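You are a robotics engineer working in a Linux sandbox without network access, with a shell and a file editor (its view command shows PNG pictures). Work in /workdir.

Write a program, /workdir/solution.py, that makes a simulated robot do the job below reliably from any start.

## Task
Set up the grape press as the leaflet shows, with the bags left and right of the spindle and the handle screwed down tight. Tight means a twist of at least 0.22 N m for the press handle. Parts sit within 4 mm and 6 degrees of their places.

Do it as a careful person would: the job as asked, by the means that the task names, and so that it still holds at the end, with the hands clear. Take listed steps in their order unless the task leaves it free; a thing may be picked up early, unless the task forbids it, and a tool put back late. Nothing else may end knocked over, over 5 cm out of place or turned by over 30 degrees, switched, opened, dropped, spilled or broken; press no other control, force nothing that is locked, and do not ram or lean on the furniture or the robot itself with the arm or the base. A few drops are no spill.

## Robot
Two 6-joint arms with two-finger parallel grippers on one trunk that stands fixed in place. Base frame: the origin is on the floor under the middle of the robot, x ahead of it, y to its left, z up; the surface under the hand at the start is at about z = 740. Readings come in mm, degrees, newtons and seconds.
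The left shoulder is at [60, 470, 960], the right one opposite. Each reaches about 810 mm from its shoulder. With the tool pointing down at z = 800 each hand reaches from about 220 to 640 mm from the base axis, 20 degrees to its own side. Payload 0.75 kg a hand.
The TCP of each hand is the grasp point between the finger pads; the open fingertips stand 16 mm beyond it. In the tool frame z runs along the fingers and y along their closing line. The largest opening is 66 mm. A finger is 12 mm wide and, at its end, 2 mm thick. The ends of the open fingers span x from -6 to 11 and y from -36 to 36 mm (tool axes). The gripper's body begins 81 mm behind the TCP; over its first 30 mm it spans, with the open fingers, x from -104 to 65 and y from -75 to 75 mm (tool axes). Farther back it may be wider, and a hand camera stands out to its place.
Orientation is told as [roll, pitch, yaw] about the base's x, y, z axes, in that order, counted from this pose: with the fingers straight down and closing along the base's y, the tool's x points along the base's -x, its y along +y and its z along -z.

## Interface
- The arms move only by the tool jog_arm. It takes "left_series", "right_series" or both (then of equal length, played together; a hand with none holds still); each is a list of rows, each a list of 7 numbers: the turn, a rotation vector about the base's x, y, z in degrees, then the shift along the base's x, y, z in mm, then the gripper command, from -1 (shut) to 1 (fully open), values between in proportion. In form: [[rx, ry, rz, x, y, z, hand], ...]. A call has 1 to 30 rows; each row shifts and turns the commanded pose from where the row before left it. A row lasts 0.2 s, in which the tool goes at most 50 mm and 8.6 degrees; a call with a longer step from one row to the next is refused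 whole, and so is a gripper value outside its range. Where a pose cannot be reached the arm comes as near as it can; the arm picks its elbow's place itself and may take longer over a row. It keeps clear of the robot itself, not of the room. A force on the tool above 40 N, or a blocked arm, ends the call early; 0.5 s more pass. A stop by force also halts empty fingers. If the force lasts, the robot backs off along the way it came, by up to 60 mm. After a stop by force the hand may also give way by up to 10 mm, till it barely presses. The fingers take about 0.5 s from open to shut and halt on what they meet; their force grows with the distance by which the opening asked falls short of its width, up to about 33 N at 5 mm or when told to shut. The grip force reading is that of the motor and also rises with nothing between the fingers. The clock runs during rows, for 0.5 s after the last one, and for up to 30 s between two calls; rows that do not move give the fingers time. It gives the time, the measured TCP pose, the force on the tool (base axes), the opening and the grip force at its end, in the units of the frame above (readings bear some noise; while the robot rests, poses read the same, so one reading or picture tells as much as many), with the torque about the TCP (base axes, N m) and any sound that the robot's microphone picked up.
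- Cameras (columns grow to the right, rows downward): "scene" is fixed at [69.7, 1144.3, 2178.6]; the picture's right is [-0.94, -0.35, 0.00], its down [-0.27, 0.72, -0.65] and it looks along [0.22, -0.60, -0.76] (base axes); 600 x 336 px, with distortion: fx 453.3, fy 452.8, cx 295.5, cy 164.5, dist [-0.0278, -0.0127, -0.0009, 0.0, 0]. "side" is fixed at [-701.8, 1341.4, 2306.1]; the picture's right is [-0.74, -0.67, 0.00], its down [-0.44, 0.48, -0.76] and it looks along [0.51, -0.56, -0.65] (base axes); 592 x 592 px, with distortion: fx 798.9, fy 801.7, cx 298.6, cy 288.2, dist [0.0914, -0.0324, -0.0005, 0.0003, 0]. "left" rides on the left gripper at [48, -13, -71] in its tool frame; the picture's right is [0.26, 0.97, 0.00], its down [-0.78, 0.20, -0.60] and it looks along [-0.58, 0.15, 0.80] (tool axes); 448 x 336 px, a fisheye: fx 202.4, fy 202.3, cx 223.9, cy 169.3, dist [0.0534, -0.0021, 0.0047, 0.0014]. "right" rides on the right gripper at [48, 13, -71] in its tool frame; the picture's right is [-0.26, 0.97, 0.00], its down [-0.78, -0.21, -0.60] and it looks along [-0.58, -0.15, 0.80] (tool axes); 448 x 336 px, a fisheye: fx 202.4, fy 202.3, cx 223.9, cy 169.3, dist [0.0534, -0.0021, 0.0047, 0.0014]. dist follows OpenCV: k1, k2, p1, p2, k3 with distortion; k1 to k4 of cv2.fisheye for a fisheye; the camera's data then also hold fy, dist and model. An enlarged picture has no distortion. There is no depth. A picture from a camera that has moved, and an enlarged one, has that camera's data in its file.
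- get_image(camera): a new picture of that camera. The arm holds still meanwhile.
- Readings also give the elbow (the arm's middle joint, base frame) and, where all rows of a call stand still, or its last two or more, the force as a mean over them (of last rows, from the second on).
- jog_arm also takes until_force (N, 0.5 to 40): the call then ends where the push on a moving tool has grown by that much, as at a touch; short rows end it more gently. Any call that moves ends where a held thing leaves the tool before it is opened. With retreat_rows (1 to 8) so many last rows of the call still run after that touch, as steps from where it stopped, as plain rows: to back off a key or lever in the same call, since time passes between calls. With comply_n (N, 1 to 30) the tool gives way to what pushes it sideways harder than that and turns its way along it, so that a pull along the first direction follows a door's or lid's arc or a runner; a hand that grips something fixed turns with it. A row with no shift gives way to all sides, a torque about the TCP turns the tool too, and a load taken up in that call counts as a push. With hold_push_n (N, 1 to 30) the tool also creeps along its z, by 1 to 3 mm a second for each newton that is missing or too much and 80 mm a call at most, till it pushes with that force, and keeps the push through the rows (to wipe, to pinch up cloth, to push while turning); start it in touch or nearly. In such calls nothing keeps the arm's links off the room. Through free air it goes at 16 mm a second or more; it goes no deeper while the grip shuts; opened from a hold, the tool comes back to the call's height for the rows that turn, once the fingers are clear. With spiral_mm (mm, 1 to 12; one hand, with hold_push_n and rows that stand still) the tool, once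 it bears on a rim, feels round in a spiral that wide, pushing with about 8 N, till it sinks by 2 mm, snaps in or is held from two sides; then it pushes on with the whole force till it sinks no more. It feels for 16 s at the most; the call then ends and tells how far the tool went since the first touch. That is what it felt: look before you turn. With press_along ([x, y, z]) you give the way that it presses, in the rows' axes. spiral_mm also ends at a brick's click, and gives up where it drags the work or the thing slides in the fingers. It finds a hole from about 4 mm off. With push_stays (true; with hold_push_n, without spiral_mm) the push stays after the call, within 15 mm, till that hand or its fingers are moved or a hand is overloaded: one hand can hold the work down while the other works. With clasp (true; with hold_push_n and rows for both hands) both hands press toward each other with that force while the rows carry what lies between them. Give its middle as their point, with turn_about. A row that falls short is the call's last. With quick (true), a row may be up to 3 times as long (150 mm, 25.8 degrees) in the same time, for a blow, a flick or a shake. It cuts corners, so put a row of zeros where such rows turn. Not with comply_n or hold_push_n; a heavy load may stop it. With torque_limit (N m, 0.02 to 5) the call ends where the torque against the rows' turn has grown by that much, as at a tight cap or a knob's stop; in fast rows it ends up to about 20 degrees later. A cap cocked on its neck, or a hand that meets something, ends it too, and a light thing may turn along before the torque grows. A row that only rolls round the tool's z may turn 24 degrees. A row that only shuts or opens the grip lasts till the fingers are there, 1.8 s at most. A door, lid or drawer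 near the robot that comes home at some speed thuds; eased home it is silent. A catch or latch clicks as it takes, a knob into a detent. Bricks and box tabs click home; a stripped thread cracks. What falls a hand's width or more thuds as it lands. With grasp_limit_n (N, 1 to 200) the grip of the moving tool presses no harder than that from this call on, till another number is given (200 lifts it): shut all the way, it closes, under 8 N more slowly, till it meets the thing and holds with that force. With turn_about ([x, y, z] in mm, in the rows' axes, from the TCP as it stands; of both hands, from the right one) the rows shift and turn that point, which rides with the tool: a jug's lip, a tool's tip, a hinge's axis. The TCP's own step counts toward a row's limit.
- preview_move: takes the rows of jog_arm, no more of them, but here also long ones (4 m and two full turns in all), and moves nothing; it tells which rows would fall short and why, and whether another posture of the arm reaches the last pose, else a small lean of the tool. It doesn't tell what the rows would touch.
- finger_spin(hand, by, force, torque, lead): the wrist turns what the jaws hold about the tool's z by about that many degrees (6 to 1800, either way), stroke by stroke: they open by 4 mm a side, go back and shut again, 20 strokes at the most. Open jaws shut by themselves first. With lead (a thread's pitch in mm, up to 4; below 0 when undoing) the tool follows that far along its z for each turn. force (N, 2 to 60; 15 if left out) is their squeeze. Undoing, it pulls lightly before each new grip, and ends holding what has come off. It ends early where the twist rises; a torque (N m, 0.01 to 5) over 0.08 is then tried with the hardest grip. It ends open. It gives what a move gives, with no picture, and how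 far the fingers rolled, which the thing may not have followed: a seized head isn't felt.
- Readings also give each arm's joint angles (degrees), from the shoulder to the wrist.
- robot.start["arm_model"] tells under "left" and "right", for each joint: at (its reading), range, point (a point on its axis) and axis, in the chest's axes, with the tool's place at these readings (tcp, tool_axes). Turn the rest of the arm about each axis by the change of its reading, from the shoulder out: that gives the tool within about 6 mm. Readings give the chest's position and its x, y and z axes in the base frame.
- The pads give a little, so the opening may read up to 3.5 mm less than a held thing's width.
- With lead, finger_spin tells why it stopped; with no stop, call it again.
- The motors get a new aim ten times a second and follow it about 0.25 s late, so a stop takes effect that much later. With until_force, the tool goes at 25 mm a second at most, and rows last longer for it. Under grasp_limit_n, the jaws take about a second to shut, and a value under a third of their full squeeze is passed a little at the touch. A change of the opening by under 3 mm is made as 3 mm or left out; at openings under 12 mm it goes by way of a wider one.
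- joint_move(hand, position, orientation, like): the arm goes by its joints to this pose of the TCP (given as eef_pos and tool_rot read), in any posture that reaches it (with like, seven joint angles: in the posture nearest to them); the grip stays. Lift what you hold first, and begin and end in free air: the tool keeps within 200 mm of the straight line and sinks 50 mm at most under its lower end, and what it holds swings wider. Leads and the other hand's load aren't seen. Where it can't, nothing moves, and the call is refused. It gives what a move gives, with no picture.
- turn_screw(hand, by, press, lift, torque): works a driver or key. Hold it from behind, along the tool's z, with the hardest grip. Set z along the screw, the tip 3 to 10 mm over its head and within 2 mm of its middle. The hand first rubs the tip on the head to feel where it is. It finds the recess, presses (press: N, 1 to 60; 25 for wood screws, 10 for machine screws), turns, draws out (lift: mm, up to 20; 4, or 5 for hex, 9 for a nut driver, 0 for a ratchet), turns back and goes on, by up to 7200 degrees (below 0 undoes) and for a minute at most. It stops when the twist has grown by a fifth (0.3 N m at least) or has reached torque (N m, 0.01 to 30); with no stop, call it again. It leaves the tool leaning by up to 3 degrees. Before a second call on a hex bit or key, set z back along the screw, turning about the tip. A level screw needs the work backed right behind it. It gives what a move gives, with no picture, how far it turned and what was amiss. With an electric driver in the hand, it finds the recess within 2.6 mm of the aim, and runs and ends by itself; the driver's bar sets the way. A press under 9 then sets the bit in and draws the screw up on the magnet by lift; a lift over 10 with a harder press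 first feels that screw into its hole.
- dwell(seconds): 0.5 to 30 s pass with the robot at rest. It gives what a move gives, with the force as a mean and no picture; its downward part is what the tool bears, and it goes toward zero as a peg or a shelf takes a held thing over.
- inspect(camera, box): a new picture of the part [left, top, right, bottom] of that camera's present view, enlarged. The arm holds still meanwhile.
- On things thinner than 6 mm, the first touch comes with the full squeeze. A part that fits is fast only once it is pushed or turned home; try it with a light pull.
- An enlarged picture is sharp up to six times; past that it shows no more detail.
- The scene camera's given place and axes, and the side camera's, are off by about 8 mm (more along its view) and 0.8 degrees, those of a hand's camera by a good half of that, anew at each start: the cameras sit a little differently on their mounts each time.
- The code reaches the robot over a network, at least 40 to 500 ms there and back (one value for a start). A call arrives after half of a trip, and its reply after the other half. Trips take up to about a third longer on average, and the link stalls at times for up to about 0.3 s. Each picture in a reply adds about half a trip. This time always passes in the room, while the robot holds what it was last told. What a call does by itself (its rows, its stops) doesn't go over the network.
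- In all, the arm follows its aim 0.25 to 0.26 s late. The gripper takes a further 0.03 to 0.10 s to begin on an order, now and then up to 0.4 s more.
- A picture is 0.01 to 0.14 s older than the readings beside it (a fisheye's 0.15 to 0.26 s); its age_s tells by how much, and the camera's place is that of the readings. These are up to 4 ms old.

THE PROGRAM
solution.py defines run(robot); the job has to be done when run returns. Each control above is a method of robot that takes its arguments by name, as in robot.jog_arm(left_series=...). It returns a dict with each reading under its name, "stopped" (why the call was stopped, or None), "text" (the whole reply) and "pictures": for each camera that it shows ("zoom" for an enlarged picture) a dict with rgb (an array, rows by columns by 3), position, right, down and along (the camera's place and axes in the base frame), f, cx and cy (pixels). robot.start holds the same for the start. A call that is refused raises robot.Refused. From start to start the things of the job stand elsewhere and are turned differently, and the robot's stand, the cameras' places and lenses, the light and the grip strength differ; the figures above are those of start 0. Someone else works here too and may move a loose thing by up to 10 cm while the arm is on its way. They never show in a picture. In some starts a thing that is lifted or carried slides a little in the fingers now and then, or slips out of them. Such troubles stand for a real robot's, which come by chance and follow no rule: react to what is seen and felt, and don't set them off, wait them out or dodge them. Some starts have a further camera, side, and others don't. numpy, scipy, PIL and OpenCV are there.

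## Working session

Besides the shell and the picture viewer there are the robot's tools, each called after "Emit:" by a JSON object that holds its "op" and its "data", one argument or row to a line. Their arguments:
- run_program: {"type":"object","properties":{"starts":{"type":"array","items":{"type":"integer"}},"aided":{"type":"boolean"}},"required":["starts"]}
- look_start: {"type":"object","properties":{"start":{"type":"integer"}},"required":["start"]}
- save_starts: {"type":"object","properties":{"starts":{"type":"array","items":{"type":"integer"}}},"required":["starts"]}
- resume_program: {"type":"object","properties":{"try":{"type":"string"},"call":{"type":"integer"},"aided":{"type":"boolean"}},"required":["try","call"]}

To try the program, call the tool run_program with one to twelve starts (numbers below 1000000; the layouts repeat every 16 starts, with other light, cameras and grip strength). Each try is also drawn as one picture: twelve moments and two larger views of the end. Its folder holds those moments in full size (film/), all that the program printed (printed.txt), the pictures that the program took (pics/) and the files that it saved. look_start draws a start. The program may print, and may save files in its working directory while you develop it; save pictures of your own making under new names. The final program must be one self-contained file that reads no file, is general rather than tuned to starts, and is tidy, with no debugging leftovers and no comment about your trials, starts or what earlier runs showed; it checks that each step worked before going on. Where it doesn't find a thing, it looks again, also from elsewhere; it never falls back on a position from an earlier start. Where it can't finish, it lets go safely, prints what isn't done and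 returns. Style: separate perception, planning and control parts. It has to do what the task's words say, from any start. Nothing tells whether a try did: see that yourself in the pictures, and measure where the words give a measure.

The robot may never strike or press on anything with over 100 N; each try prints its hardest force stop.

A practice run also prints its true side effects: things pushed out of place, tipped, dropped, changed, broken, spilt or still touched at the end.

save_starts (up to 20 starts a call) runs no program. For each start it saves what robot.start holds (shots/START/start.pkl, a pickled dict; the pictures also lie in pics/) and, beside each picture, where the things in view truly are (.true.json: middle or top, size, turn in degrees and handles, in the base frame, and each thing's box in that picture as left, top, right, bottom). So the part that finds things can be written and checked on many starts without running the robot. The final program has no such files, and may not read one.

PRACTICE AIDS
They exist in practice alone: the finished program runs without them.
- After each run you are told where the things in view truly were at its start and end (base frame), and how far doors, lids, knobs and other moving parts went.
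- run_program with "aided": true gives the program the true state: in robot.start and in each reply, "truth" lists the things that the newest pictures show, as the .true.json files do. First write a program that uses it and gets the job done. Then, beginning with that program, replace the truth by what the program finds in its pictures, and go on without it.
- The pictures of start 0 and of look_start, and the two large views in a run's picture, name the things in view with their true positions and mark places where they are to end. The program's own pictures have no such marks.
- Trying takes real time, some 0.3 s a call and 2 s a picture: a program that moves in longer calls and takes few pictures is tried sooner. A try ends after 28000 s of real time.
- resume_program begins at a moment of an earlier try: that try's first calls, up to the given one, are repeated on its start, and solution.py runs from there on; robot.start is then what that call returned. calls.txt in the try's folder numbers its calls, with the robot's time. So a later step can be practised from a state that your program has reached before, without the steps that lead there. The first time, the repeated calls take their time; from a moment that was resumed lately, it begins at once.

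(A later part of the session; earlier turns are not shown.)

```bash
cd /workdir; cat src/45_detection.py src/50_planning.py
```

```text
def find_base(view):
    """Rough place of the base's middle: the big red disc. None if the view shows none."""
    rgb = view.smooth + 6
    red = (rgb[..., 0] > 1.8 * rgb[..., 1]) & (rgb[..., 0] > 1.6 * rgb[..., 2]) & (rgb[..., 2] > 0.62 * rgb[..., 1])
    x, y = np.mgrid[250:800:4, -450:450:4]
    places = np.dstack([x, y, np.full(x.shape, TABLE_Z + 50)])
    radius = 4 * np.hypot(*np.mgrid[-32:33, -32:33])
    template = (radius < 104) - 0.5 * ((radius >= 112) & (radius < 128))
    match = cv2.filter2D(sample(red.astype(np.float32), view.project(places)), -1, template / (radius < 104).sum(),
                         borderType=cv2.BORDER_CONSTANT)
    return places.reshape(-1, 3)[match.argmax()] if match.max() > 0.4 else None


class Look:
    """A part's tint (see View.tints), how much that varies, and two heights between which it is a prism."""

    def __init__(self, tint, spread, levels):
        self.tint, self.spread, self.levels = np.float32(tint), np.float32(spread), levels

    def likeness(self, view):
        return np.clip(2 - np.linalg.norm((view.tints - self.tint) / self.spread, axis=-1), 0, 1)


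LOOKS = {FULL_RACK: Look((0.22, -0.40, -0.4), (0.14, 0.22, 1.2), (4, 20)),
         STAVE: Look((0.30, -0.50, -0.5), (0.11, 0.18, 1.2), (35, 105)),
         BAG: Look((0.34, 0.27, -0.7), (0.18, 0.16, 1.2), (10, 62)),
         HOOP: Look((0.0, 0.0, -1.1), (0.12, 0.12, 0.42), (17, 21)),
         BOARD: Look((0.24, -0.38, 0.0), (0.10, 0.13, 1.0), (3, 11)),
         SPACER: Look((0.30, -0.23, -0.5), (0.10, 0.11, 1.0), (4, 21)),
         WASHER: Look((0.13, -0.66, 0.1), (0.14, 0.22, 1.2), (3, 8)),
         HANDLE: Look((0.68, -0.05, -0.7), (0.28, 0.15, 1.2), (16, 20))}
PLAN_CELL = 3.0


def plan_of(look, views, cells):
    """For each cell of the table, how much the column over it has this look; 0.3 where none sees it."""
    total, weight = np.full(cells.shape[:2], 0.003), np.full(cells.shape[:2], 0.01)
    for view in views:
        pixels = [view.project(cells + level * UP) for level in look.levels]
        seen = np.min([sample(view.clear, p) * view.frames(p) for p in pixels], 0) > 0.9
        likeness = look.likeness(view)
        total += seen * np.min([sample(likeness, p) for p in pixels], 0)
        weight += seen
    return (total / weight).astype(np.float32)


def footprint_template(kind, pose):
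    """Weights that reward a plan for filling the part's footprint and for leaving its surround empty."""
    half = int((kind.radius + 18) / PLAN_CELL)
    mask = np.zeros((2 * half + 1,) * 2, np.uint8)
    for solid in kind.solids:
        corners = apply(pose, solid.corners)[:, 1::-1] / PLAN_CELL + half
        cv2.fillConvexPoly(mask, cv2.convexHull(np.round(16 * corners).astype(np.int32)), 1, shift=4)
    surround = cv2.dilate(mask, cv2.getStructuringElement(cv2.MORPH_ELLIPSE, (9, 9))) - mask
    return (mask / mask.sum() - 0.7 * (surround / surround.sum())).astype(np.float32)


def spot(kind, views, low, high, count=1):
    """Up to count parts of a kind that stand on the table within a rectangle, as fits, best first."""
    x, y = np.mgrid[low[0]:high[0]:PLAN_CELL, low[1]:high[1]:PLAN_CELL]
    cells = np.dstack([x, y, np.full(x.shape, TABLE_Z)])
    plan = plan_of(LOOKS[kind], views, cells)
    turns = turn(2, np.arange(0, 360 / kind.symmetry, 15 if kind.round else 7.5))
    scores = np.array([cv2.filter2D(plan, -1, footprint_template(kind, pose), borderType=cv2.BORDER_CONSTANT)
                       for pose in turns])
    found = []
    while len(found) < count and scores.max() > 0.3:
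        which, i, j = np.unravel_index(scores.argmax(), scores.shape)
        fit = fit_pose(kind, shift(*cells[i, j]) @ turns[which], views, [0.01, 0.01, 6, 4, 4, 0.01])
        fit.score = scores.max()  # DEV
        scores[:, np.hypot(x - x[i, j], y - y[i, j]) < max(45, 0.9 * kind.radius)] = 0
        if fit.share > 0.3:
            found.append(fit)
    return found


class Sighting:
    """The base as one hand's camera saw it at known joint readings."""

    def __init__(self, hand, readings, view, fit):
        self.hand, self.readings = hand, readings
        self.seen = inverse(view.pose) @ fit.pose @ shift(z=SOCKET_TOP)
        self.doubt = np.hypot(fit.doubt, [0.07] * 3 + [0.4] * 3)


def calibrate(models, base, sightings):
    """The arm models and the base's pose that explain the sightings best."""
    def unpack(x):
        fitted = {hand: ArmModel(hand, models[hand].nominal_mount, x[18 * i:18 * i + 18] * ArmModel.SPREAD)
                  for i, hand in enumerate(HANDS)}
        return fitted, shift(x[36], x[37], TABLE_Z) @ turn(2, x[38])

    def residuals(x):
        fitted, pose = unpack(x)
        rows = []
        for hand, model in fitted.items():
            own = [sighting for sighting in sightings if sighting.hand == hand]
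            if own:
                cameras = model.camera(model.true_joints(np.array([sighting.readings for sighting in own])))
                miss = inverse(pose @ shift(z=SOCKET_TOP)) @ cameras @ np.array([sighting.seen for sighting in own])
                rows.append(np.c_[rotation_vector(miss), miss[:, :3, 3]] / [sighting.doubt for sighting in own])
        return np.r_[np.vstack(rows).ravel(), x[:36], x[38] / 3]

    x = np.r_[np.concatenate([models[hand].errors / ArmModel.SPREAD for hand in HANDS]), base[:2, 3], heading(base[:, 0])]
    x = robust_fit(residuals, x, 6 * len(sightings), scale=30, iterations=2)
    x = robust_fit(residuals, x, 6 * len(sightings), scale=3, iterations=2)
    return unpack(x)


# ======================================================================================
# Planning
# ======================================================================================

class Relief:
    """Height map of the things on the table, widened by a safety margin."""
    CELL, ORIGIN, SIZE = 1.5, np.array([100.0, -900.0]), (640, 1200)

    def __init__(self, things):
        self.heights = np.full(self.SIZE, TABLE_Z, np.float32)
        bodies = [apply(pose, solid.corners) for thing in things for solid, pose in thing.solids()]
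        for corners in sorted(bodies, key=lambda corners: corners[:, 2].max()):
            cells = (corners[:, :2] - self.ORIGIN)[:, ::-1] / self.CELL
            outline = cv2.convexHull(np.round(16 * cells).astype(np.int32))
            cv2.fillConvexPoly(self.heights, outline, float(corners[:, 2].max()), shift=4)
        self.widened = {0: self.heights}

    def depth(self, points, margin):
        """How far the deepest point of each set lies under the surface (negative: above it)."""
        cells = int(round(margin / self.CELL))
        if cells not in self.widened:
            disc = cv2.getStructuringElement(cv2.MORPH_ELLIPSE, (2 * cells + 1,) * 2)
            self.widened[cells] = cv2.dilate(self.heights, disc)
        index = np.clip((points[..., :2] - self.ORIGIN) / self.CELL + 0.5, 0, np.subtract(self.SIZE, 1)).astype(int)
        return (self.widened[cells][index[..., 0], index[..., 1]] - points[..., 2]).max(-1)


class Space:
    """Where one arm, with what it holds, can go among the things and beside the other arm."""

    def __init__(self, model, things, other_balls, opening, load=None):
        self.model, self.hand, self.other_balls = model, model.hand, other_balls
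        self.relief, self.rng = Relief(things), np.random.default_rng(0)
        shape = GRIPPER[self.hand]
        self.points, self.load_balls = shape.points(opening)[shape.sparse], np.empty((0, 4))
        if load:
            self.points = np.vstack([self.points, apply(load.pose, load.kind.points)])
            self.load_balls = np.append(load.middle(), load.kind.radius)[None]

    def apart(self, joints):
        """Gap to the other arm."""
        centres, radii = arm_balls(self.hand, joints, self.load_balls)
        other_centres, other_radii = self.other_balls
        gaps = np.linalg.norm(centres[..., None, :] - other_centres, axis=-1) - radii[:, None] - other_radii
        return gaps.min((-1, -2))

    def free(self, joints, margin):
        frames = arm_frames(self.hand, joints)
        return ((self.relief.depth(apply(frames[-1], self.points), margin) < -margin)
                & (self.relief.depth(apply(frames[2], FOREARM_POINTS), margin) < -margin)
                & (self.apart(joints) > margin))

    def connects(self, start, goal, margin):
        steps = int(np.abs(goal - start).max() * 12 / margin) + 2
        return all(self.free(np.linspace(start, goal, count), margin).all() for count in (6, steps))

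    def climb(self, joints, margin):
        """Postures straight up from the given one until the hand is in free air, or None."""
        pose, rungs = tool_pose(self.hand, joints), [joints]
        least_room = min(-5, self.model.room(joints) - 3)
        for height in np.arange(10, 330, 10):
            if self.free(rungs[-1], margin):
                return rungs
            rungs.append(solve_joints(self.hand, shift(z=height) @ pose, min(JOINT_LOW[2], joints[2])))
            if self.model.room(rungs[-1]) < least_room or np.abs(rungs[-1] - rungs[-2]).max() > 25:
                break
            if self.apart(rungs[-1]) < min(10, self.apart(joints) - 3):
                break
        return None

    def cross(self, start, goal, margin):
        """Corner postures of a short free path between two free postures, or None."""
        if self.connects(start, goal, margin):
            return [start, goal]
        weights = np.array([3, 3, 2.5, 1, 1, 0.6])
        for corners, scatter in ((1, 18), (1, 40), (2, 25), (2, 45)):
            along = np.sort(self.rng.uniform(0, 1, (400, corners, 1)), axis=1)
            vias = start + along * (goal - start) + self.rng.normal(size=(400, corners, 6)) * scatter / weights ** 0.5
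            vias = np.clip(vias, JOINT_LOW + 5, JOINT_HIGH - 5)
            paths = [[start, *via, goal] for via in vias[self.free(vias, margin + 10).all(1)]]
            paths.sort(key=lambda path: np.linalg.norm(np.diff(path, axis=0) * weights, axis=1).sum())
            for path in paths[:60]:
                if all(self.connects(a, b, margin) for a, b in zip(path, path[1:])):
                    return path
        return None

    def route(self, start, goal):
        """The way up, the way across and the way down, as lists of postures; None if there is none."""
        for margin in (24, 12):
            up, down = self.climb(start, margin), self.climb(goal, margin)
            across = up and down and self.cross(up[-1], down[-1], margin)
            if across:
                return up, across, down[::-1]
        return None


def look_postures(model, target, distances, elevations=range(15, 90, 10)):
    """Postures whose camera has the target in the part of its picture that the fingers leave free."""
    sight = unit(np.array([-0.24, -CAMERA_ON_TOOL[model.hand][1] / 200, 1.0]))
    to_tool = screw(np.r_[np.degrees(np.cross(sight, UP)), 0, 0, 0]) @ shift(*-CAMERA_ON_TOOL[model.hand])
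    azimuth, elevation, roll = (grid.ravel() for grid in np.meshgrid(range(0, 360, 12), elevations, range(0, 360, 20)))
    aims = shift(*target) @ turn(2, azimuth) @ turn(1, -90 - elevation) @ turn(2, roll)
    joints = solve_joints(model.hand, np.vstack([aims @ shift(z=-distance) @ to_tool for distance in distances]))
    return joints[model.room(joints) > 7]


def spread_postures(postures, count):
    """So many of the postures, as unlike each other as can be, in an order that keeps the way short."""
    scaled = postures / np.maximum(postures.std(0), 1)
    chosen = [int(np.argmin(np.linalg.norm(scaled - scaled.mean(0), axis=1)))]
    while len(chosen) < count:
        chosen.append(int(np.linalg.norm(scaled[:, None] - scaled[chosen], axis=2).min(1).argmax()))
    tour = [chosen.pop(0)]
    while chosen:
        tour.append(chosen.pop(int(np.abs(postures[chosen] - postures[tour[-1]]).max(1).argmin())))
    return postures[tour]


class Option:
    """One hand with one grasp at one pose of a part; drop is how far above it the hand has to let go."""

    def __init__(self, hand, grasp, part_pose, cost, drop):
        self.hand, self.grasp, self.part_pose, self.cost, self.drop = hand, grasp, part_pose, cost, drop

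    def tool(self):
        return self.part_pose @ self.grasp.pose


def posture_cost(model, joints):
    """Grows toward the ends of the joints' ranges, most toward the stretched elbow."""
    stretch = np.maximum(0, 1 - (joints[..., 2] - JOINT_LOW[2]) / 35)
    return np.maximum(0, 1 - model.room(joints) / 20) ** 2 + stretch ** 2


def hand_options(model, grasps, poses, relief, gaps, most_drop, lift):
    """For each grasp the best of the part's poses at which this hand can use it, or None.

    The fingers need room between two gaps. The hand has to go straight up by lift, and roughly up from there.
    """
    hand, poses = model.hand, np.array(poses)
    tools = poses[None] @ np.array([grasp.pose for grasp in grasps])[:, None]
    joints, highest, lifted, raised = (solve_joints(hand, shift(z=z) @ tools, least) for z, least in (
        (0, 0), (most_drop, 0), (lift, 0), (max(120, lift + 40), JOINT_LOW[2])))
    room, most_room = model.room(joints), model.room(highest)
    usable = (np.maximum(room, most_room) >= 0) & (model.room(lifted) >= 0) & (model.room(raised) >= -3)
    usable &= np.abs(raised - joints).max(-1) < 75
    least_drops = most_drop * np.clip(-room / np.maximum(most_room - room, 1e-6), 0, 1)
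    postures = np.maximum(posture_cost(model, joints), posture_cost(model, lifted))
    postures += 0.15 * angle_between(poses[:, :3, 2], UP)
    result = []
    for index, grasp in enumerate(grasps):
        best, points = None, GRIPPER[hand].swept(*np.minimum(np.add(grasp.width, gaps), MAX_OPENING))
        for which in sorted(np.flatnonzero(usable[index]), key=postures[index].__getitem__):
            cost = grasp.cost + postures[index, which]
            if best and cost >= best.cost:
                break
            placed = apply(tools[index, which], points)
            drop = max(least_drops[index, which], relief.depth(placed, 1.5) + 0.5)
            if drop > most_drop:
                continue
            if relief.depth(apply(arm_frames(hand, joints[index, which])[2], FOREARM_POINTS), 15) > -10:
                continue
            crowding = sum(np.clip(relief.depth(placed[points[:, 2] < -10], margin) + margin - drop, 0, 12)
                           for margin in (3, 6))
            cost += 0.08 * drop + 0.05 * crowding
            if not best or cost < best.cost:
                best = Option(hand, grasp, poses[which], cost, drop)
        result.append(best)
    return result


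class Situation:
    """The arms' models and the things that stand round a part."""

    def __init__(self, models, kind, others):
        self.models, self.kind, self.others = models, kind, others
        self.relief = Relief(others)

    def alike(self, poses):
        return [pose @ twist for pose in poses for twist in self.kind.turns]

    def picks(self, pose, leans=(0,)):
        """Options to take the part up; one that is taken askew is tipped by the grip."""
        pivot = shift(z=self.kind.height - 15)
        poses = self.alike([pose @ pivot @ turn(1, lean) @ inverse(pivot) for lean in leans])
        relief, gaps = Relief(self.others + [Thing(self.kind, pose)]), [self.kind.pick_gap] * 2
        return [option for model in self.models.values()
                for option in hand_options(model, self.kind.grasps, poses, relief, gaps, 0, 35)]

    def drop_offs(self, place, grasps=None, hands=HANDS):
        """Options to set the part down."""
        kind = self.kind
        lift = max(self.relief.depth(apply(place.detour @ place.pose, kind.points), 4), place.mouth) + 10
        most_drop, gaps = kind.most_drop if place.mouth else 3, (-2, kind.release_gap)
        return [option for hand in hands for option in hand_options(
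            self.models[hand], grasps or kind.grasps, self.alike(place.poses), self.relief, gaps, most_drop, lift)]


class Carry:
    """One hand takes a thing up with one option and sets it down at a place with another."""

    def __init__(self, thing, place, pick, drop_off):
        self.thing, self.place, self.pick, self.drop_off = thing, place, pick, drop_off
        self.cost = pick.cost + drop_off.cost


def carries(thing, place, picks, drop_offs):
    return [Carry(thing, place, pick, drop_off) for pick, drop_off in zip(picks, drop_offs) if pick and drop_off]


def cheapest(choices):
    return min(choices, key=lambda choice: choice.cost, default=None)


def table_rests(kind, base, things, count=14):
    """Free places on the table, well spread, those near the robot's middle first."""
    relief, yaws = Relief(things), turn(2, np.arange(0, 360 / kind.symmetry, 30))
    spots = [shift(x, y, TABLE_Z) for x in base[0, 3] + np.arange(kind.radius - 240, 150, 20) for y in range(-520, 521, 20)]
    spots.sort(key=lambda spot: np.hypot(spot[0, 3] - 250, spot[1, 3]))
    chosen, rests = [], []
    for spot in spots:
        if len(chosen) < count and all(np.linalg.norm(spot - other) > 55 for other in chosen):
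            free = relief.depth(apply(spot @ yaws, kind.points), 15) < 1
            if free.mean() > 0.3:
                chosen.append(spot)
                rests += [Place(kind, spot @ yaw) for yaw in yaws[free]]
    return rests


def plan_carry(models, things, candidates, place, rests):
    """The next carry that gets one of the candidates to the place, by way of a rest if that is safer."""
    kind, now = place.kind, Situation(models, place.kind, things)
    without = {thing: Situation(models, kind, [other for other in things if other is not thing]) for thing in candidates}
    for leans in dict.fromkeys([(0,), kind.leans]):
        picks = {thing: without[thing].picks(thing.pose, leans) for thing in candidates}
        best = cheapest(carry for thing in candidates
                        for carry in carries(thing, place, picks[thing], without[thing].drop_offs(place)))
        least, drop_offs = best.cost if best else np.inf, now.drop_offs(place)
        for rest in rests() if least > 2.2 and any(map(any, picks.values())) else ():
            second = cheapest(carries(None, place, now.picks(rest.pose), drop_offs))
            if second and second.cost + 1 < least:
                down = now.drop_offs(rest)
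                first = cheapest(carry for thing in candidates for carry in carries(thing, rest, picks[thing], down))
                if first and first.cost + second.cost + 1 < least:
                    best, least = first, first.cost + second.cost + 1
        if best:
            return best
    return None


def plan_drop_off(arm, things, places):
    """The best of the places for what an arm holds, as it holds it, and how to set it down there; or None."""
    now = Situation({arm.hand: arm.model}, arm.load.kind, things)
    grasp = Grasp(inverse(arm.load.pose), arm.opening + 2)
    choices = [(place, *now.drop_offs(place, [grasp], [arm.hand])) for place in places]
    return min((choice for choice in choices if choice[1]), key=lambda choice: choice[1].cost, default=None)


def plan_twist(models, handle, others):
    """A grasp on the handle's hub and the angle by which it can be turned clockwise."""
    relief, choices = Relief(others), []
    for model, twist, angle in itertools.product(models.values(), HANDLE.turns, (12, 30, 50, 70)):
        stages = [hand_options(model, HANDLE.grasps, [handle.pose @ twist @ turn(2, -share * angle)], relief,
                               (0, HANDLE.pick_gap), 0, 25) for share in (0, 0.5, 1)]
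        choices += [(max(option.cost for option in options) + 40 / angle, options[0], angle)
                    for options in zip(*stages) if all(options)]
    return min(choices, key=lambda choice: choice[0], default=(0, None, 0))[1:]


class Crank:
    """Half turns of the handle, with one of its bars between the fingers of the nearer hand.

    A sweep is that bar's clockwise angle round the spindle, counted from the direction of the shoulder.
    """
    RADIUS, FIRST, LAST = 46.0, -105.0, 100.0
    FORK, OPENING = np.array([1.5, 0.0, 3.0]), 25.0  # where the bar lies in the tool frame, and the gap for it

    def __init__(self, models, base):
        self.axis = base[:3, 3]
        self.hand = min(HANDS, key=lambda hand: np.linalg.norm(SHOULDER[hand] - self.axis))
        self.near = heading(SHOULDER[self.hand] - self.axis)
        for self.tilt in range(10, 50, 2):
            poses = [self.tool(sweep, self.axis[2] + SPINDLE_TIP, back) for sweep in (self.FIRST, self.LAST) for back in (0, 45)]
            if models[self.hand].room(solve_joints(self.hand, np.array(poses))).min() > 12:
                break

    def tool(self, sweep, level, back=0.0):
        """The tool's pose at a sweep when the handle's underside is at a level, drawn back along the fingers."""
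        bar = polar(1.0, self.near - sweep)
        along = polar(-np.sin(np.radians(self.tilt)), self.near, -np.cos(np.radians(self.tilt)))
        closing = unit(np.cross(along, bar))
        pose = shift(*self.axis[:2] + self.RADIUS * bar[:2], level + BAR_HEIGHT)
        pose[:3, :3] = np.c_[np.cross(closing, along), closing, along]
        return pose @ shift(*-self.FORK) @ shift(z=-back)

    def sweep(self, tool):
        return wrap(self.near - heading(apply(tool, self.FORK) - self.axis))

    def handle_sweep(self, handle):
        """The sweep of the bar that is to be pushed next."""
        return (self.near - heading(handle[:3, 0]) - self.FIRST) % 180 + self.FIRST

    def onward(self, sweep):
        return polar(1.0, self.near - sweep - 90)


class MouthSearch:
    """Where a mouth is likely to be, given the spots at which a part has landed on its rim."""

    def __init__(self):
        self.spots = np.dstack(np.mgrid[-4:4.1:0.25, -4:4.1:0.25])
        radius = np.linalg.norm(self.spots, axis=-1)
        self.belief = np.exp(-0.5 * (radius / 0.7) ** 2) + 0.04 * np.exp(-0.5 * (radius / 2) ** 2)

    def missed_at(self, spot):
        self.belief *= 1 - 0.75 / (1 + (np.abs(self.spots - spot).max(-1) / 0.9) ** 4)

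    def best_spot(self):
        return self.spots.reshape(-1, 2)[cv2.GaussianBlur(self.belief, (0, 0), 3).argmax()]
```

```bash
cd /workdir; cat src/60_control.py src/70_workcell.py
```

```text
# ======================================================================================
# Control
# ======================================================================================

LOG = []  # DEV
CHECKPOINT = lambda name, thing: None  # DEV
class Trouble(Exception):
    """A step did not go as planned."""


class GiveUp(Exception):
    """The job cannot be finished."""


class Blocked(Trouble):
    """A hand does not get to where it was sent."""


def reported_tool(reply, hand):
    pose = shift(*reply[hand + "_eef_pos"])
    pose[:3, :3] = Rotation.from_euler("xyz", reply[hand + "_tool_rot"], degrees=True).as_matrix()
    return pose @ TOOL_DOWN


def reported_camera(picture):
    pose = shift(*picture["position"])
    axes = np.array([picture["right"], picture["down"], picture["along"]]).T
    pose[:3, :3] = Rotation.from_matrix(axes).as_matrix()
    return pose


class Arm:
    """One arm with its gripper and camera. Poses and joint angles are true ones, not readings."""
    # The soft joints come to rest off their aim: by their weight, and by friction against the last motion.
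    DROOP, DROOP_PER_LOAD = np.array([0, -0.33, 0, 0, 0, 0]), np.array([0, 0.16, 0.19, 0.2, 0, 0])
    LAG, LAG_PER_LOAD = np.array([0.07, 0.28, 0.35, 0.15, 0.17, 0.08]), np.array([0, 0.055, 0, 0, 0, 0])
    DEAD_BAND = np.array([0.06, 0.3, 0.25, 0.15, 0.15, 0.2])
    GIVE = 0.19  # degrees per N m

    def __init__(self, robot, hand):
        self.robot, self.hand, self.lens = robot, hand, robot.start["pictures"][hand]
        self.model = ArmModel(hand, inverse(reported_tool(robot.start, hand)) @ reported_camera(self.lens))
        self.take_readings(robot.start)
        self.aim = reported_tool(robot.start, hand)  # the commanded pose, as the robot has it
        self.grip, self.interrupted = 1.0, False
        self.trim, self.direction = np.zeros(6), np.zeros(6)
        self.load, self.held_width = None, 0.0  # the Thing in the hand, with its pose in the tool frame

    def take_readings(self, reply):
        """Joint readings, made finer by the reported tool pose."""
        coarse, back = np.delete(reply[self.hand + "_joint angles"], 2), inverse(reported_tool(reply, self.hand))

        def residuals(joints):
            miss = back @ tool_pose(self.hand, joints)
            return np.r_[(joints - coarse) / 0.04, miss[:3, 3] / 0.1, rotation_vector(miss) / 0.07]

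        self.readings = robust_fit(residuals, coarse, 0, 1, iterations=1)
        self.opening, self.force, self.moment = (reply[f"{self.hand}_{name}"] for name in ("grip_width", "force", "moment"))

    def joints(self):
        return self.model.true_joints(self.readings)

    def pose(self):
        return tool_pose(self.hand, self.joints())

    def load_pose(self):
        return self.pose() @ self.load.pose

    def solids(self):
        return arm_solids(self.hand, self.joints(), self.opening)

    def balls(self, joints=None):
        load = [np.append(self.load.middle(), self.load.kind.radius)] if self.load else np.empty((0, 4))
        return arm_balls(self.hand, self.joints() if joints is None else joints, load)

    def row_to(self, aim):
        """Rows that take the commanded pose to a new aim."""
        step = np.r_[rotation_vector(aim @ inverse(self.aim)), aim[:3, 3] - self.aim[:3, 3]]
        count = int(max(np.linalg.norm(step[:3]) / 8.4, np.linalg.norm(step[3:]) / 49)) + 1
        self.aim = aim
        return [[*map(float, step / count), self.grip]] * count

    def play(self, rows):
        for first in range(0, len(rows), 30):
            reply = self.robot.jog_arm(**{self.hand + "_series": rows[first:first + 30]})
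            self.take_readings(reply)
            if reply["stopped"]:
                self.aim, self.interrupted = reported_tool(reply, self.hand), True
                raise Trouble(f"the {self.hand} arm stopped: {reply['stopped']}")

    def synchronise(self, rise):
        """Rise, then give the robot an absolute aim, from which later rows count."""
        self.play(self.row_to(shift(z=rise) @ self.aim))
        angles = Rotation.from_matrix((self.aim @ TOOL_DOWN)[:3, :3]).as_euler("xyz", degrees=True)
        try:
            self.take_readings(self.robot.joint_move(
                hand=self.hand, position=self.aim[:3, 3].tolist(), orientation=angles.tolist(),
                like=np.insert(self.readings, 2, 0).tolist()))
        except self.robot.Refused as refusal:
            print(f"The {self.hand} arm goes on from its reckoned aim: {refusal}")
        self.interrupted = False

    def rows_through(self, postures, extra=0.0, still_shoulder=False):
        """One row for each posture, aimed so that the soft joints end up there."""
        rows, last = [], self.joints()
        shoulder = solve_joints(self.hand, self.aim)[1]
        for joints in postures:
            moving = np.abs(joints - last) > self.DEAD_BAND
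            self.direction = np.where(moving, np.sign(joints - last), self.direction)
            last = np.where(moving, joints, last)
            torques = gravity_torques(self.hand, joints)
            ahead = self.direction * (self.LAG + self.LAG_PER_LOAD * np.abs(torques))
            aim = self.model.readings(joints) + ahead - self.DROOP - self.DROOP_PER_LOAD * torques + self.trim + extra
            aim[1:3] = shoulder if still_shoulder else min(aim[1], JOINT_HIGH[1] + 0.9), max(aim[2], 15.0)
            rows += self.row_to(tool_pose(self.hand, aim))
        return rows

    def paced(self, corners, pace):
        """Postures along the corners, about pace mm apart, with gentle ends."""
        corners = np.array(corners)
        legs = np.diff(corners, axis=0)
        travel = np.linalg.norm(np.diff(tool_pose(self.hand, corners)[:, :3, 3], axis=0), axis=1)
        marks = np.r_[0, np.cumsum(np.maximum(travel, 7 * np.abs(legs).max(1)) + 1e-6)]
        share = np.linspace(0, 1, int(1.3 * marks[-1] / pace) + 2)[1:]
        share = 0.4 * share + 0.3 * (1 - np.cos(np.pi * share))
        return [np.array([np.interp(s * marks[-1], marks, column) for column in corners.T]) for s in share]

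    def follow(self, route):
        up, across, down = route
        postures = self.paced(up, 18) if len(up) > 1 else []
        for leg in zip(across, across[1:]):
            postures += self.paced(leg, 40)
        postures += self.paced(down, 18) if len(down) > 1 else []
        self.trim *= 0.5
        self.play(self.rows_through(postures + postures[-1:]))

    def without_shoulder(self, pose, point):
        """A posture that takes a point of the tool to its aim by the less sticky joints alone, or None."""
        def residuals(others):
            tool = tool_pose(self.hand, np.insert(others, 1, now[1]))
            return np.r_[(apply(tool, point) - apply(pose, point)) / 0.25, rotation_vector(tool @ inverse(pose))]

        now, exact = self.joints(), solve_joints(self.hand, pose)
        others = robust_fit(residuals, np.delete(exact, 1), 0, 1, iterations=2)
        good = abs(exact[1] - now[1]) < 1.2 and np.linalg.norm(residuals(others)) < 0.8 and others[1] > JOINT_LOW[2] - 4
        return np.insert(others, 1, now[1]) if good else None

    def glide(self, pose, point=PAD, pace=8.0, push=0.0, toward=-UP):
        """Go straight to a pose nearby, pressing the point on with so many newtons. Returns the joints' shortfall."""
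        start = self.pose()
        step = np.r_[rotation_vector(pose @ inverse(start)), pose[:3, 3] - start[:3, 3]]
        count = int(max(np.linalg.norm(step[3:]), 4 * np.linalg.norm(step[:3])) / pace) + 1
        poses = [shift(*start[:3, 3]) @ screw(step * (i + 1) / count) @ shift(*-start[:3, 3]) @ start for i in range(count)]
        postures = list(solve_joints(self.hand, np.array(poses), JOINT_LOW[2] - 4))
        fine = self.without_shoulder(pose, point)
        if fine is not None:
            postures = list(np.linspace(self.joints(), fine, count + 1)[1:])
        pressing = joint_torques(self.hand, arm_frames(self.hand, postures[-1]), [(5, push, apply(pose, point))], toward)
        self.play(self.rows_through(postures + postures[-1:], self.GIVE * pressing, fine is not None))
        LOG.append(dict(hand=self.hand, fine=fine is not None, want=postures[-1], got=self.joints(), start=solve_joints(self.hand, start), readings=self.readings, aim=solve_joints(self.hand, self.aim), trim=self.trim.copy(), direction=self.direction.copy(), push=push, n=self.robot.n, miss=self.miss(pose, point), step=step, force=self.force, moment=self.moment, load=self.load and self.load.kind.name))  # DEV
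        return (postures[-1] - self.joints()) * [1, fine is None, 1, 1, 1, 1]

    def miss(self, pose, point):
        """How far a point of the tool frame is from where the pose would put it."""
        return apply(self.pose(), point) - apply(pose, point)

    def settle(self, pose, point, tolerance, rise_tolerance=3.0, tries=4):
        """Glide and trim until a point of the tool frame is within the tolerances, sideways and in height."""
        for attempt in range(tries + 3):
            shortfall, miss = self.glide(pose, point), self.miss(pose, point)
            size, aside = np.linalg.norm(miss), np.hypot(*miss[:2])
            if abs(miss[2]) > 5: print('      far', attempt, miss.round(1), shortfall.round(2), self.direction, self.trim.round(2), self.force)  # DEV
            if miss[2] > rise_tolerance and self.force[2] > 16:
                break
            self.trim = np.clip(self.trim + (min(0.7, 5 / size) if size > 2.5 else 0.4) * shortfall, -2, 2)
            if aside < tolerance and abs(miss[2]) < rise_tolerance:
                return
            if attempt + 1 >= tries and aside < tolerance + 4 and abs(miss[2]) < rise_tolerance + 3:
                return
        self.trim = np.zeros(6)
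        self.rise(1)
        raise Blocked(f"the {self.hand} hand is held up by something")

    def hold_load_at(self, pose, tolerance, rise_tolerance=3.0, tries=4):
        self.settle(pose @ inverse(self.load.pose), self.load.pose[:3, 3], tolerance, rise_tolerance, tries)

    def trace(self, poses):
        """Pass through the poses, one to a row."""
        postures = list(solve_joints(self.hand, np.array(poses), JOINT_LOW[2] - 4))
        self.play(self.rows_through(postures + postures[-1:]))

    def rise(self, height):
        self.glide(shift(z=height) @ self.pose())

    def open_to(self, opening):
        self.grip = float(np.clip(2 * opening / MAX_OPENING - 1, -1, 1))
        self.play(self.row_to(self.aim) * 3)

    def blank_view(self, joints=None):
        """What the camera's geometry is at a posture, without taking a picture."""
        return View(self.lens, self.model.camera(self.joints() if joints is None else joints))

    def picture(self, points=None, border=0.1, wait=True):
        """The camera's whole view, or the part of it round the points, enlarged."""
        if wait:
            self.take_readings(self.robot.dwell(seconds=0.5))
        view = self.blank_view()
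        if points is None:
            return View(self.robot.get_image(camera=self.hand)["pictures"][self.hand], view.pose)
        pixels = np.clip(view.project(points), 0, view.size)
        middle, half = (pixels.min(0) + pixels.max(0)) / 2, max((0.5 + border) * np.ptp(pixels, axis=0).max(), 35)
        corners = np.r_[np.maximum(middle - half, 0), np.minimum(middle + half, view.size)]
        return View(self.robot.inspect(camera=self.hand, box=[int(c) for c in corners])["pictures"]["zoom"], view.pose)


class Workcell:
    """Both arms and what is known of the table."""

    def __init__(self, robot):
        self.arms = {hand: Arm(robot, hand) for hand in HANDS}
        self.things = [Thing(STAND, shift(z=TABLE_Z)), Thing(UNSEEN, shift(z=TABLE_Z))]
        self.base = None

    @property
    def models(self):
        return {hand: arm.model for hand, arm in self.arms.items()}

    def space(self, arm, other_joints=None):
        other = self.arms[OTHER[arm.hand]]
        things = self.things if self.base is None else self.things + [Thing(MOVED, self.base)]
        return Space(arm.model, things, other.balls(other_joints), arm.opening, arm.load)

    def travel(self, arm, goal, later=()):
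        """Go to a posture; the other arm makes way for it, and for the postures that come later."""
        space = self.space(arm)
        route = space.route(arm.joints(), goal) if space.apart(np.array([goal, *later])).min() > 20 else None
        if route is None:
            self.park(self.arms[OTHER[arm.hand]])
            route = self.space(arm).route(arm.joints(), goal)
        if route is None:
            raise Trouble(f"the {arm.hand} arm finds no free way")
        arm.follow(route)

    def park(self, arm):
        if np.abs(arm.joints() - PARKED).max() < 5:
            return
        route = self.space(arm).route(arm.joints(), PARKED)
        if route is None:
            raise Trouble(f"the {arm.hand} arm finds no free way back")
        arm.follow(route)

    def screens(self, but=()):
        """All solids that may hide something."""
        owners = [thing for thing in self.things if len(thing.kind.edges)] + list(self.arms.values())
        solids = [solid for owner in owners if owner not in but for solid in owner.solids()]
        for arm in self.arms.values():
            if arm.load and arm.load not in but and arm not in but:
                solids += Thing(arm.load.kind, arm.load_pose()).solids()
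        return solids

    def wake(self):
        """Bring both arms from wherever they stand to their own sides."""
        for arm in self.arms.values():
            arm.synchronise(max(15.0, TABLE_Z + 320 - arm.aim[2, 3]))
        for arm in sorted(self.arms.values(), key=lambda arm: MIRROR[arm.hand] * arm.aim[1, 3]):
            self.park(arm)

    def free_looks(self, arm, target, distances, margin, elevations=range(15, 90, 10)):
        postures = look_postures(arm.model, target, distances, elevations)
        postures = postures[np.random.default_rng(0).permutation(len(postures))[:900]]
        return postures[self.space(arm).free(postures, margin)]

    def sight_base(self, arm, rough):
        """Measure the base from where the arm is. While the arm's errors are unknown, find it first."""
        pose, spread = self.base, [0.7, 0.7, 0.7, 4, 4, 4]
        if rough:
            middle = find_base(arm.picture())
            if middle is None:
                return None
            pose, spread = shift(middle[0], middle[1], TABLE_Z), [3.5, 3.5, 4.5, 9, 9, 10]
        view = arm.picture(apply(pose, BASE.solids[0].corners), border=0.12)
        view.screens = arm.solids()
        fits = [fit_pose(BASE, pose, [view], spread, pose @ shift(z=SOCKET_TOP))]
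        while fits[-1].share < 0.7 and len(fits) < 4:
            pose = max(fits, key=lambda fit: fit.share).pose
            fits.append(fit_pose(BASE, pose, [view], [3, 3, 3, 4, 4, 7], pose @ shift(z=SOCKET_TOP)))
        fit = max(fits, key=lambda fit: fit.share)
        return Sighting(arm.hand, arm.readings, view, fit) if fit.share > 0.55 and fit.count > 150 else None

    def learn(self, sightings):
        start = shift(535, 0, TABLE_Z) if self.base is None else self.base
        models, self.base = calibrate(self.models, start, sightings)
        for hand, arm in self.arms.items():
            arm.model = models[hand]

    def calibrate_arms(self):
        """Look at the base from many postures, to learn where it is and how each arm misreads."""
        sightings = []
        for hand, arm in self.arms.items():
            target = np.array([535, -50, TABLE_Z + 50]) if self.base is None else apply(self.base, [0, 0, 50])
            postures = self.free_looks(arm, target, [420], 60, [45, 55, 65])
            for posture in spread_postures(postures, 6):
                self.travel(arm, posture)
                sightings += filter(None, [self.sight_base(arm, rough=True)])
                if any(sighting.hand == hand for sighting in sightings):
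                    break
            else:
                raise Trouble("the base is not to be seen")
            self.learn(sightings)
            self.things[1:] = [Thing(CLUTTER, self.base), Thing(BASE, self.base), Thing(LEAFLET, self.base)]
            postures = self.free_looks(arm, apply(self.base, [0, 0, 50]), [240, 300, 380], 50, range(25, 80, 10))
            for posture in spread_postures(postures, 12):
                self.travel(arm, posture)
                sightings += filter(None, [self.sight_base(arm, sum(s.hand == hand for s in sightings) < 4)])
                self.learn(sightings)
            if sum(sighting.hand == hand for sighting in sightings) < 6:
                raise Trouble(f"the {hand} camera does not see the base well")
            self.park(arm)
        self.things[1:] = [Thing(CLUTTER, self.base), Thing(BASE, self.base), Thing(LEAFLET, self.base)]

    def overlook(self, arm, target, distances, turn_away=0):
        """A wide picture of a place, from as steeply above as the arm can manage."""
        postures = self.free_looks(arm, target, distances, 30, range(35, 95, 10))
        if not len(postures):
            return None
        steepness = -unit(target - arm.model.camera(postures)[:, :3, 3])[:, 2]
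        order = np.argsort(np.abs(postures - arm.joints()).max(1) / 600 - steepness)
        self.travel(arm, postures[order[min(turn_away, len(order) - 1)]])
        view = arm.picture()
        view.screens = [solid for any_arm in self.arms.values() for solid in any_arm.solids()]
        return view

    def overlook_table(self, turn_away=0):
        views = []
        for hand, arm in self.arms.items():
            for x, y in ((-110, 420), (110, 420), (110, 200), (-110, 200), (-190, 30)):
                views.append(self.overlook(arm, apply(self.base, [x, -MIRROR[hand] * y, 0]), [340, 400], turn_away))
            self.park(arm)
        return [view for view in views if view]

    def others(self, thing):
        return [other for other in self.things if other is not thing]

    def loose(self, kind):
        return [thing for thing in self.things if thing.kind is kind and not thing.in_place]

    def survey(self):
        """Find all the parts on the table; look again from other postures while any is missing."""
        wanted = {FULL_RACK: 1, BAG: 2, HOOP: 1, BOARD: 1, SPACER: 2, WASHER: 1, HANDLE: 1}
        views, middle = [], self.base[:2, 3]
        for turn_away in (0, 12, 40):
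            views += self.overlook_table(turn_away)
            found = [Thing(BASE, self.base)]
            for kind, count in wanted.items():
                screens = [solid for thing in found for solid in thing.solids()]
                fits = spot(kind, [view.behind(screens) for view in views], middle - [310, 650], middle + [290, 650], count)
                found += [Thing(kind, fit.pose) for fit in fits]
            if len(found) == 1 + sum(wanted.values()):
                break
        else:
            missing = [kind.name for kind, count in wanted.items() if sum(thing.kind is kind for thing in found) < count]
            raise Trouble("not found: " + ", ".join(missing))
        rack = found.pop(1).pose
        self.things = [Thing(STAND, shift(z=TABLE_Z)), Thing(LEAFLET, self.base), Thing(RACK, rack), *found]
        self.things += [Thing(STAVE, rack @ slot) for slot in RACK_SLOTS]

    def find_again(self, thing):
        """Look for a part round where it was last, from several sides, and then all over the table."""
        screens = self.screens(but=[thing, *self.arms.values()])
        last, views = thing.middle(), []

        def search(middle, reach):
            seen = [view.behind(screens) for view in views]
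            fit = best_fit(thing.kind, thing.pose, seen, [0.4, 0.4, 3, 3, 3, 1.5], widenings=[1])
            fits = [fit] if fit.share > 0.65 else spot(thing.kind, seen, middle[:2] - reach, middle[:2] + reach)
            if fits:
                log('again', thing.kind.name, fits[0], thing.pose)  # DEV
                thing.pose, thing.lost = fits[0].pose, False
            return bool(fits)

        nearer, farther = sorted(self.arms.values(), key=lambda arm: np.linalg.norm(SHOULDER[arm.hand] - last))
        for arm, turn_away in ((nearer, 0), (nearer, 25), (farther, 0)):
            self.park(self.arms[OTHER[arm.hand]])
            views += filter(None, [self.overlook(arm, last, [280, 350], turn_away)])
            if views and search(last, 180):
                return
        self.park(farther)
        views += self.overlook_table()
        if not search(self.base[:3, 3], np.array([310, 650])):
            raise GiveUp(f"the {thing.kind.name} is not to be found standing on the table")
```

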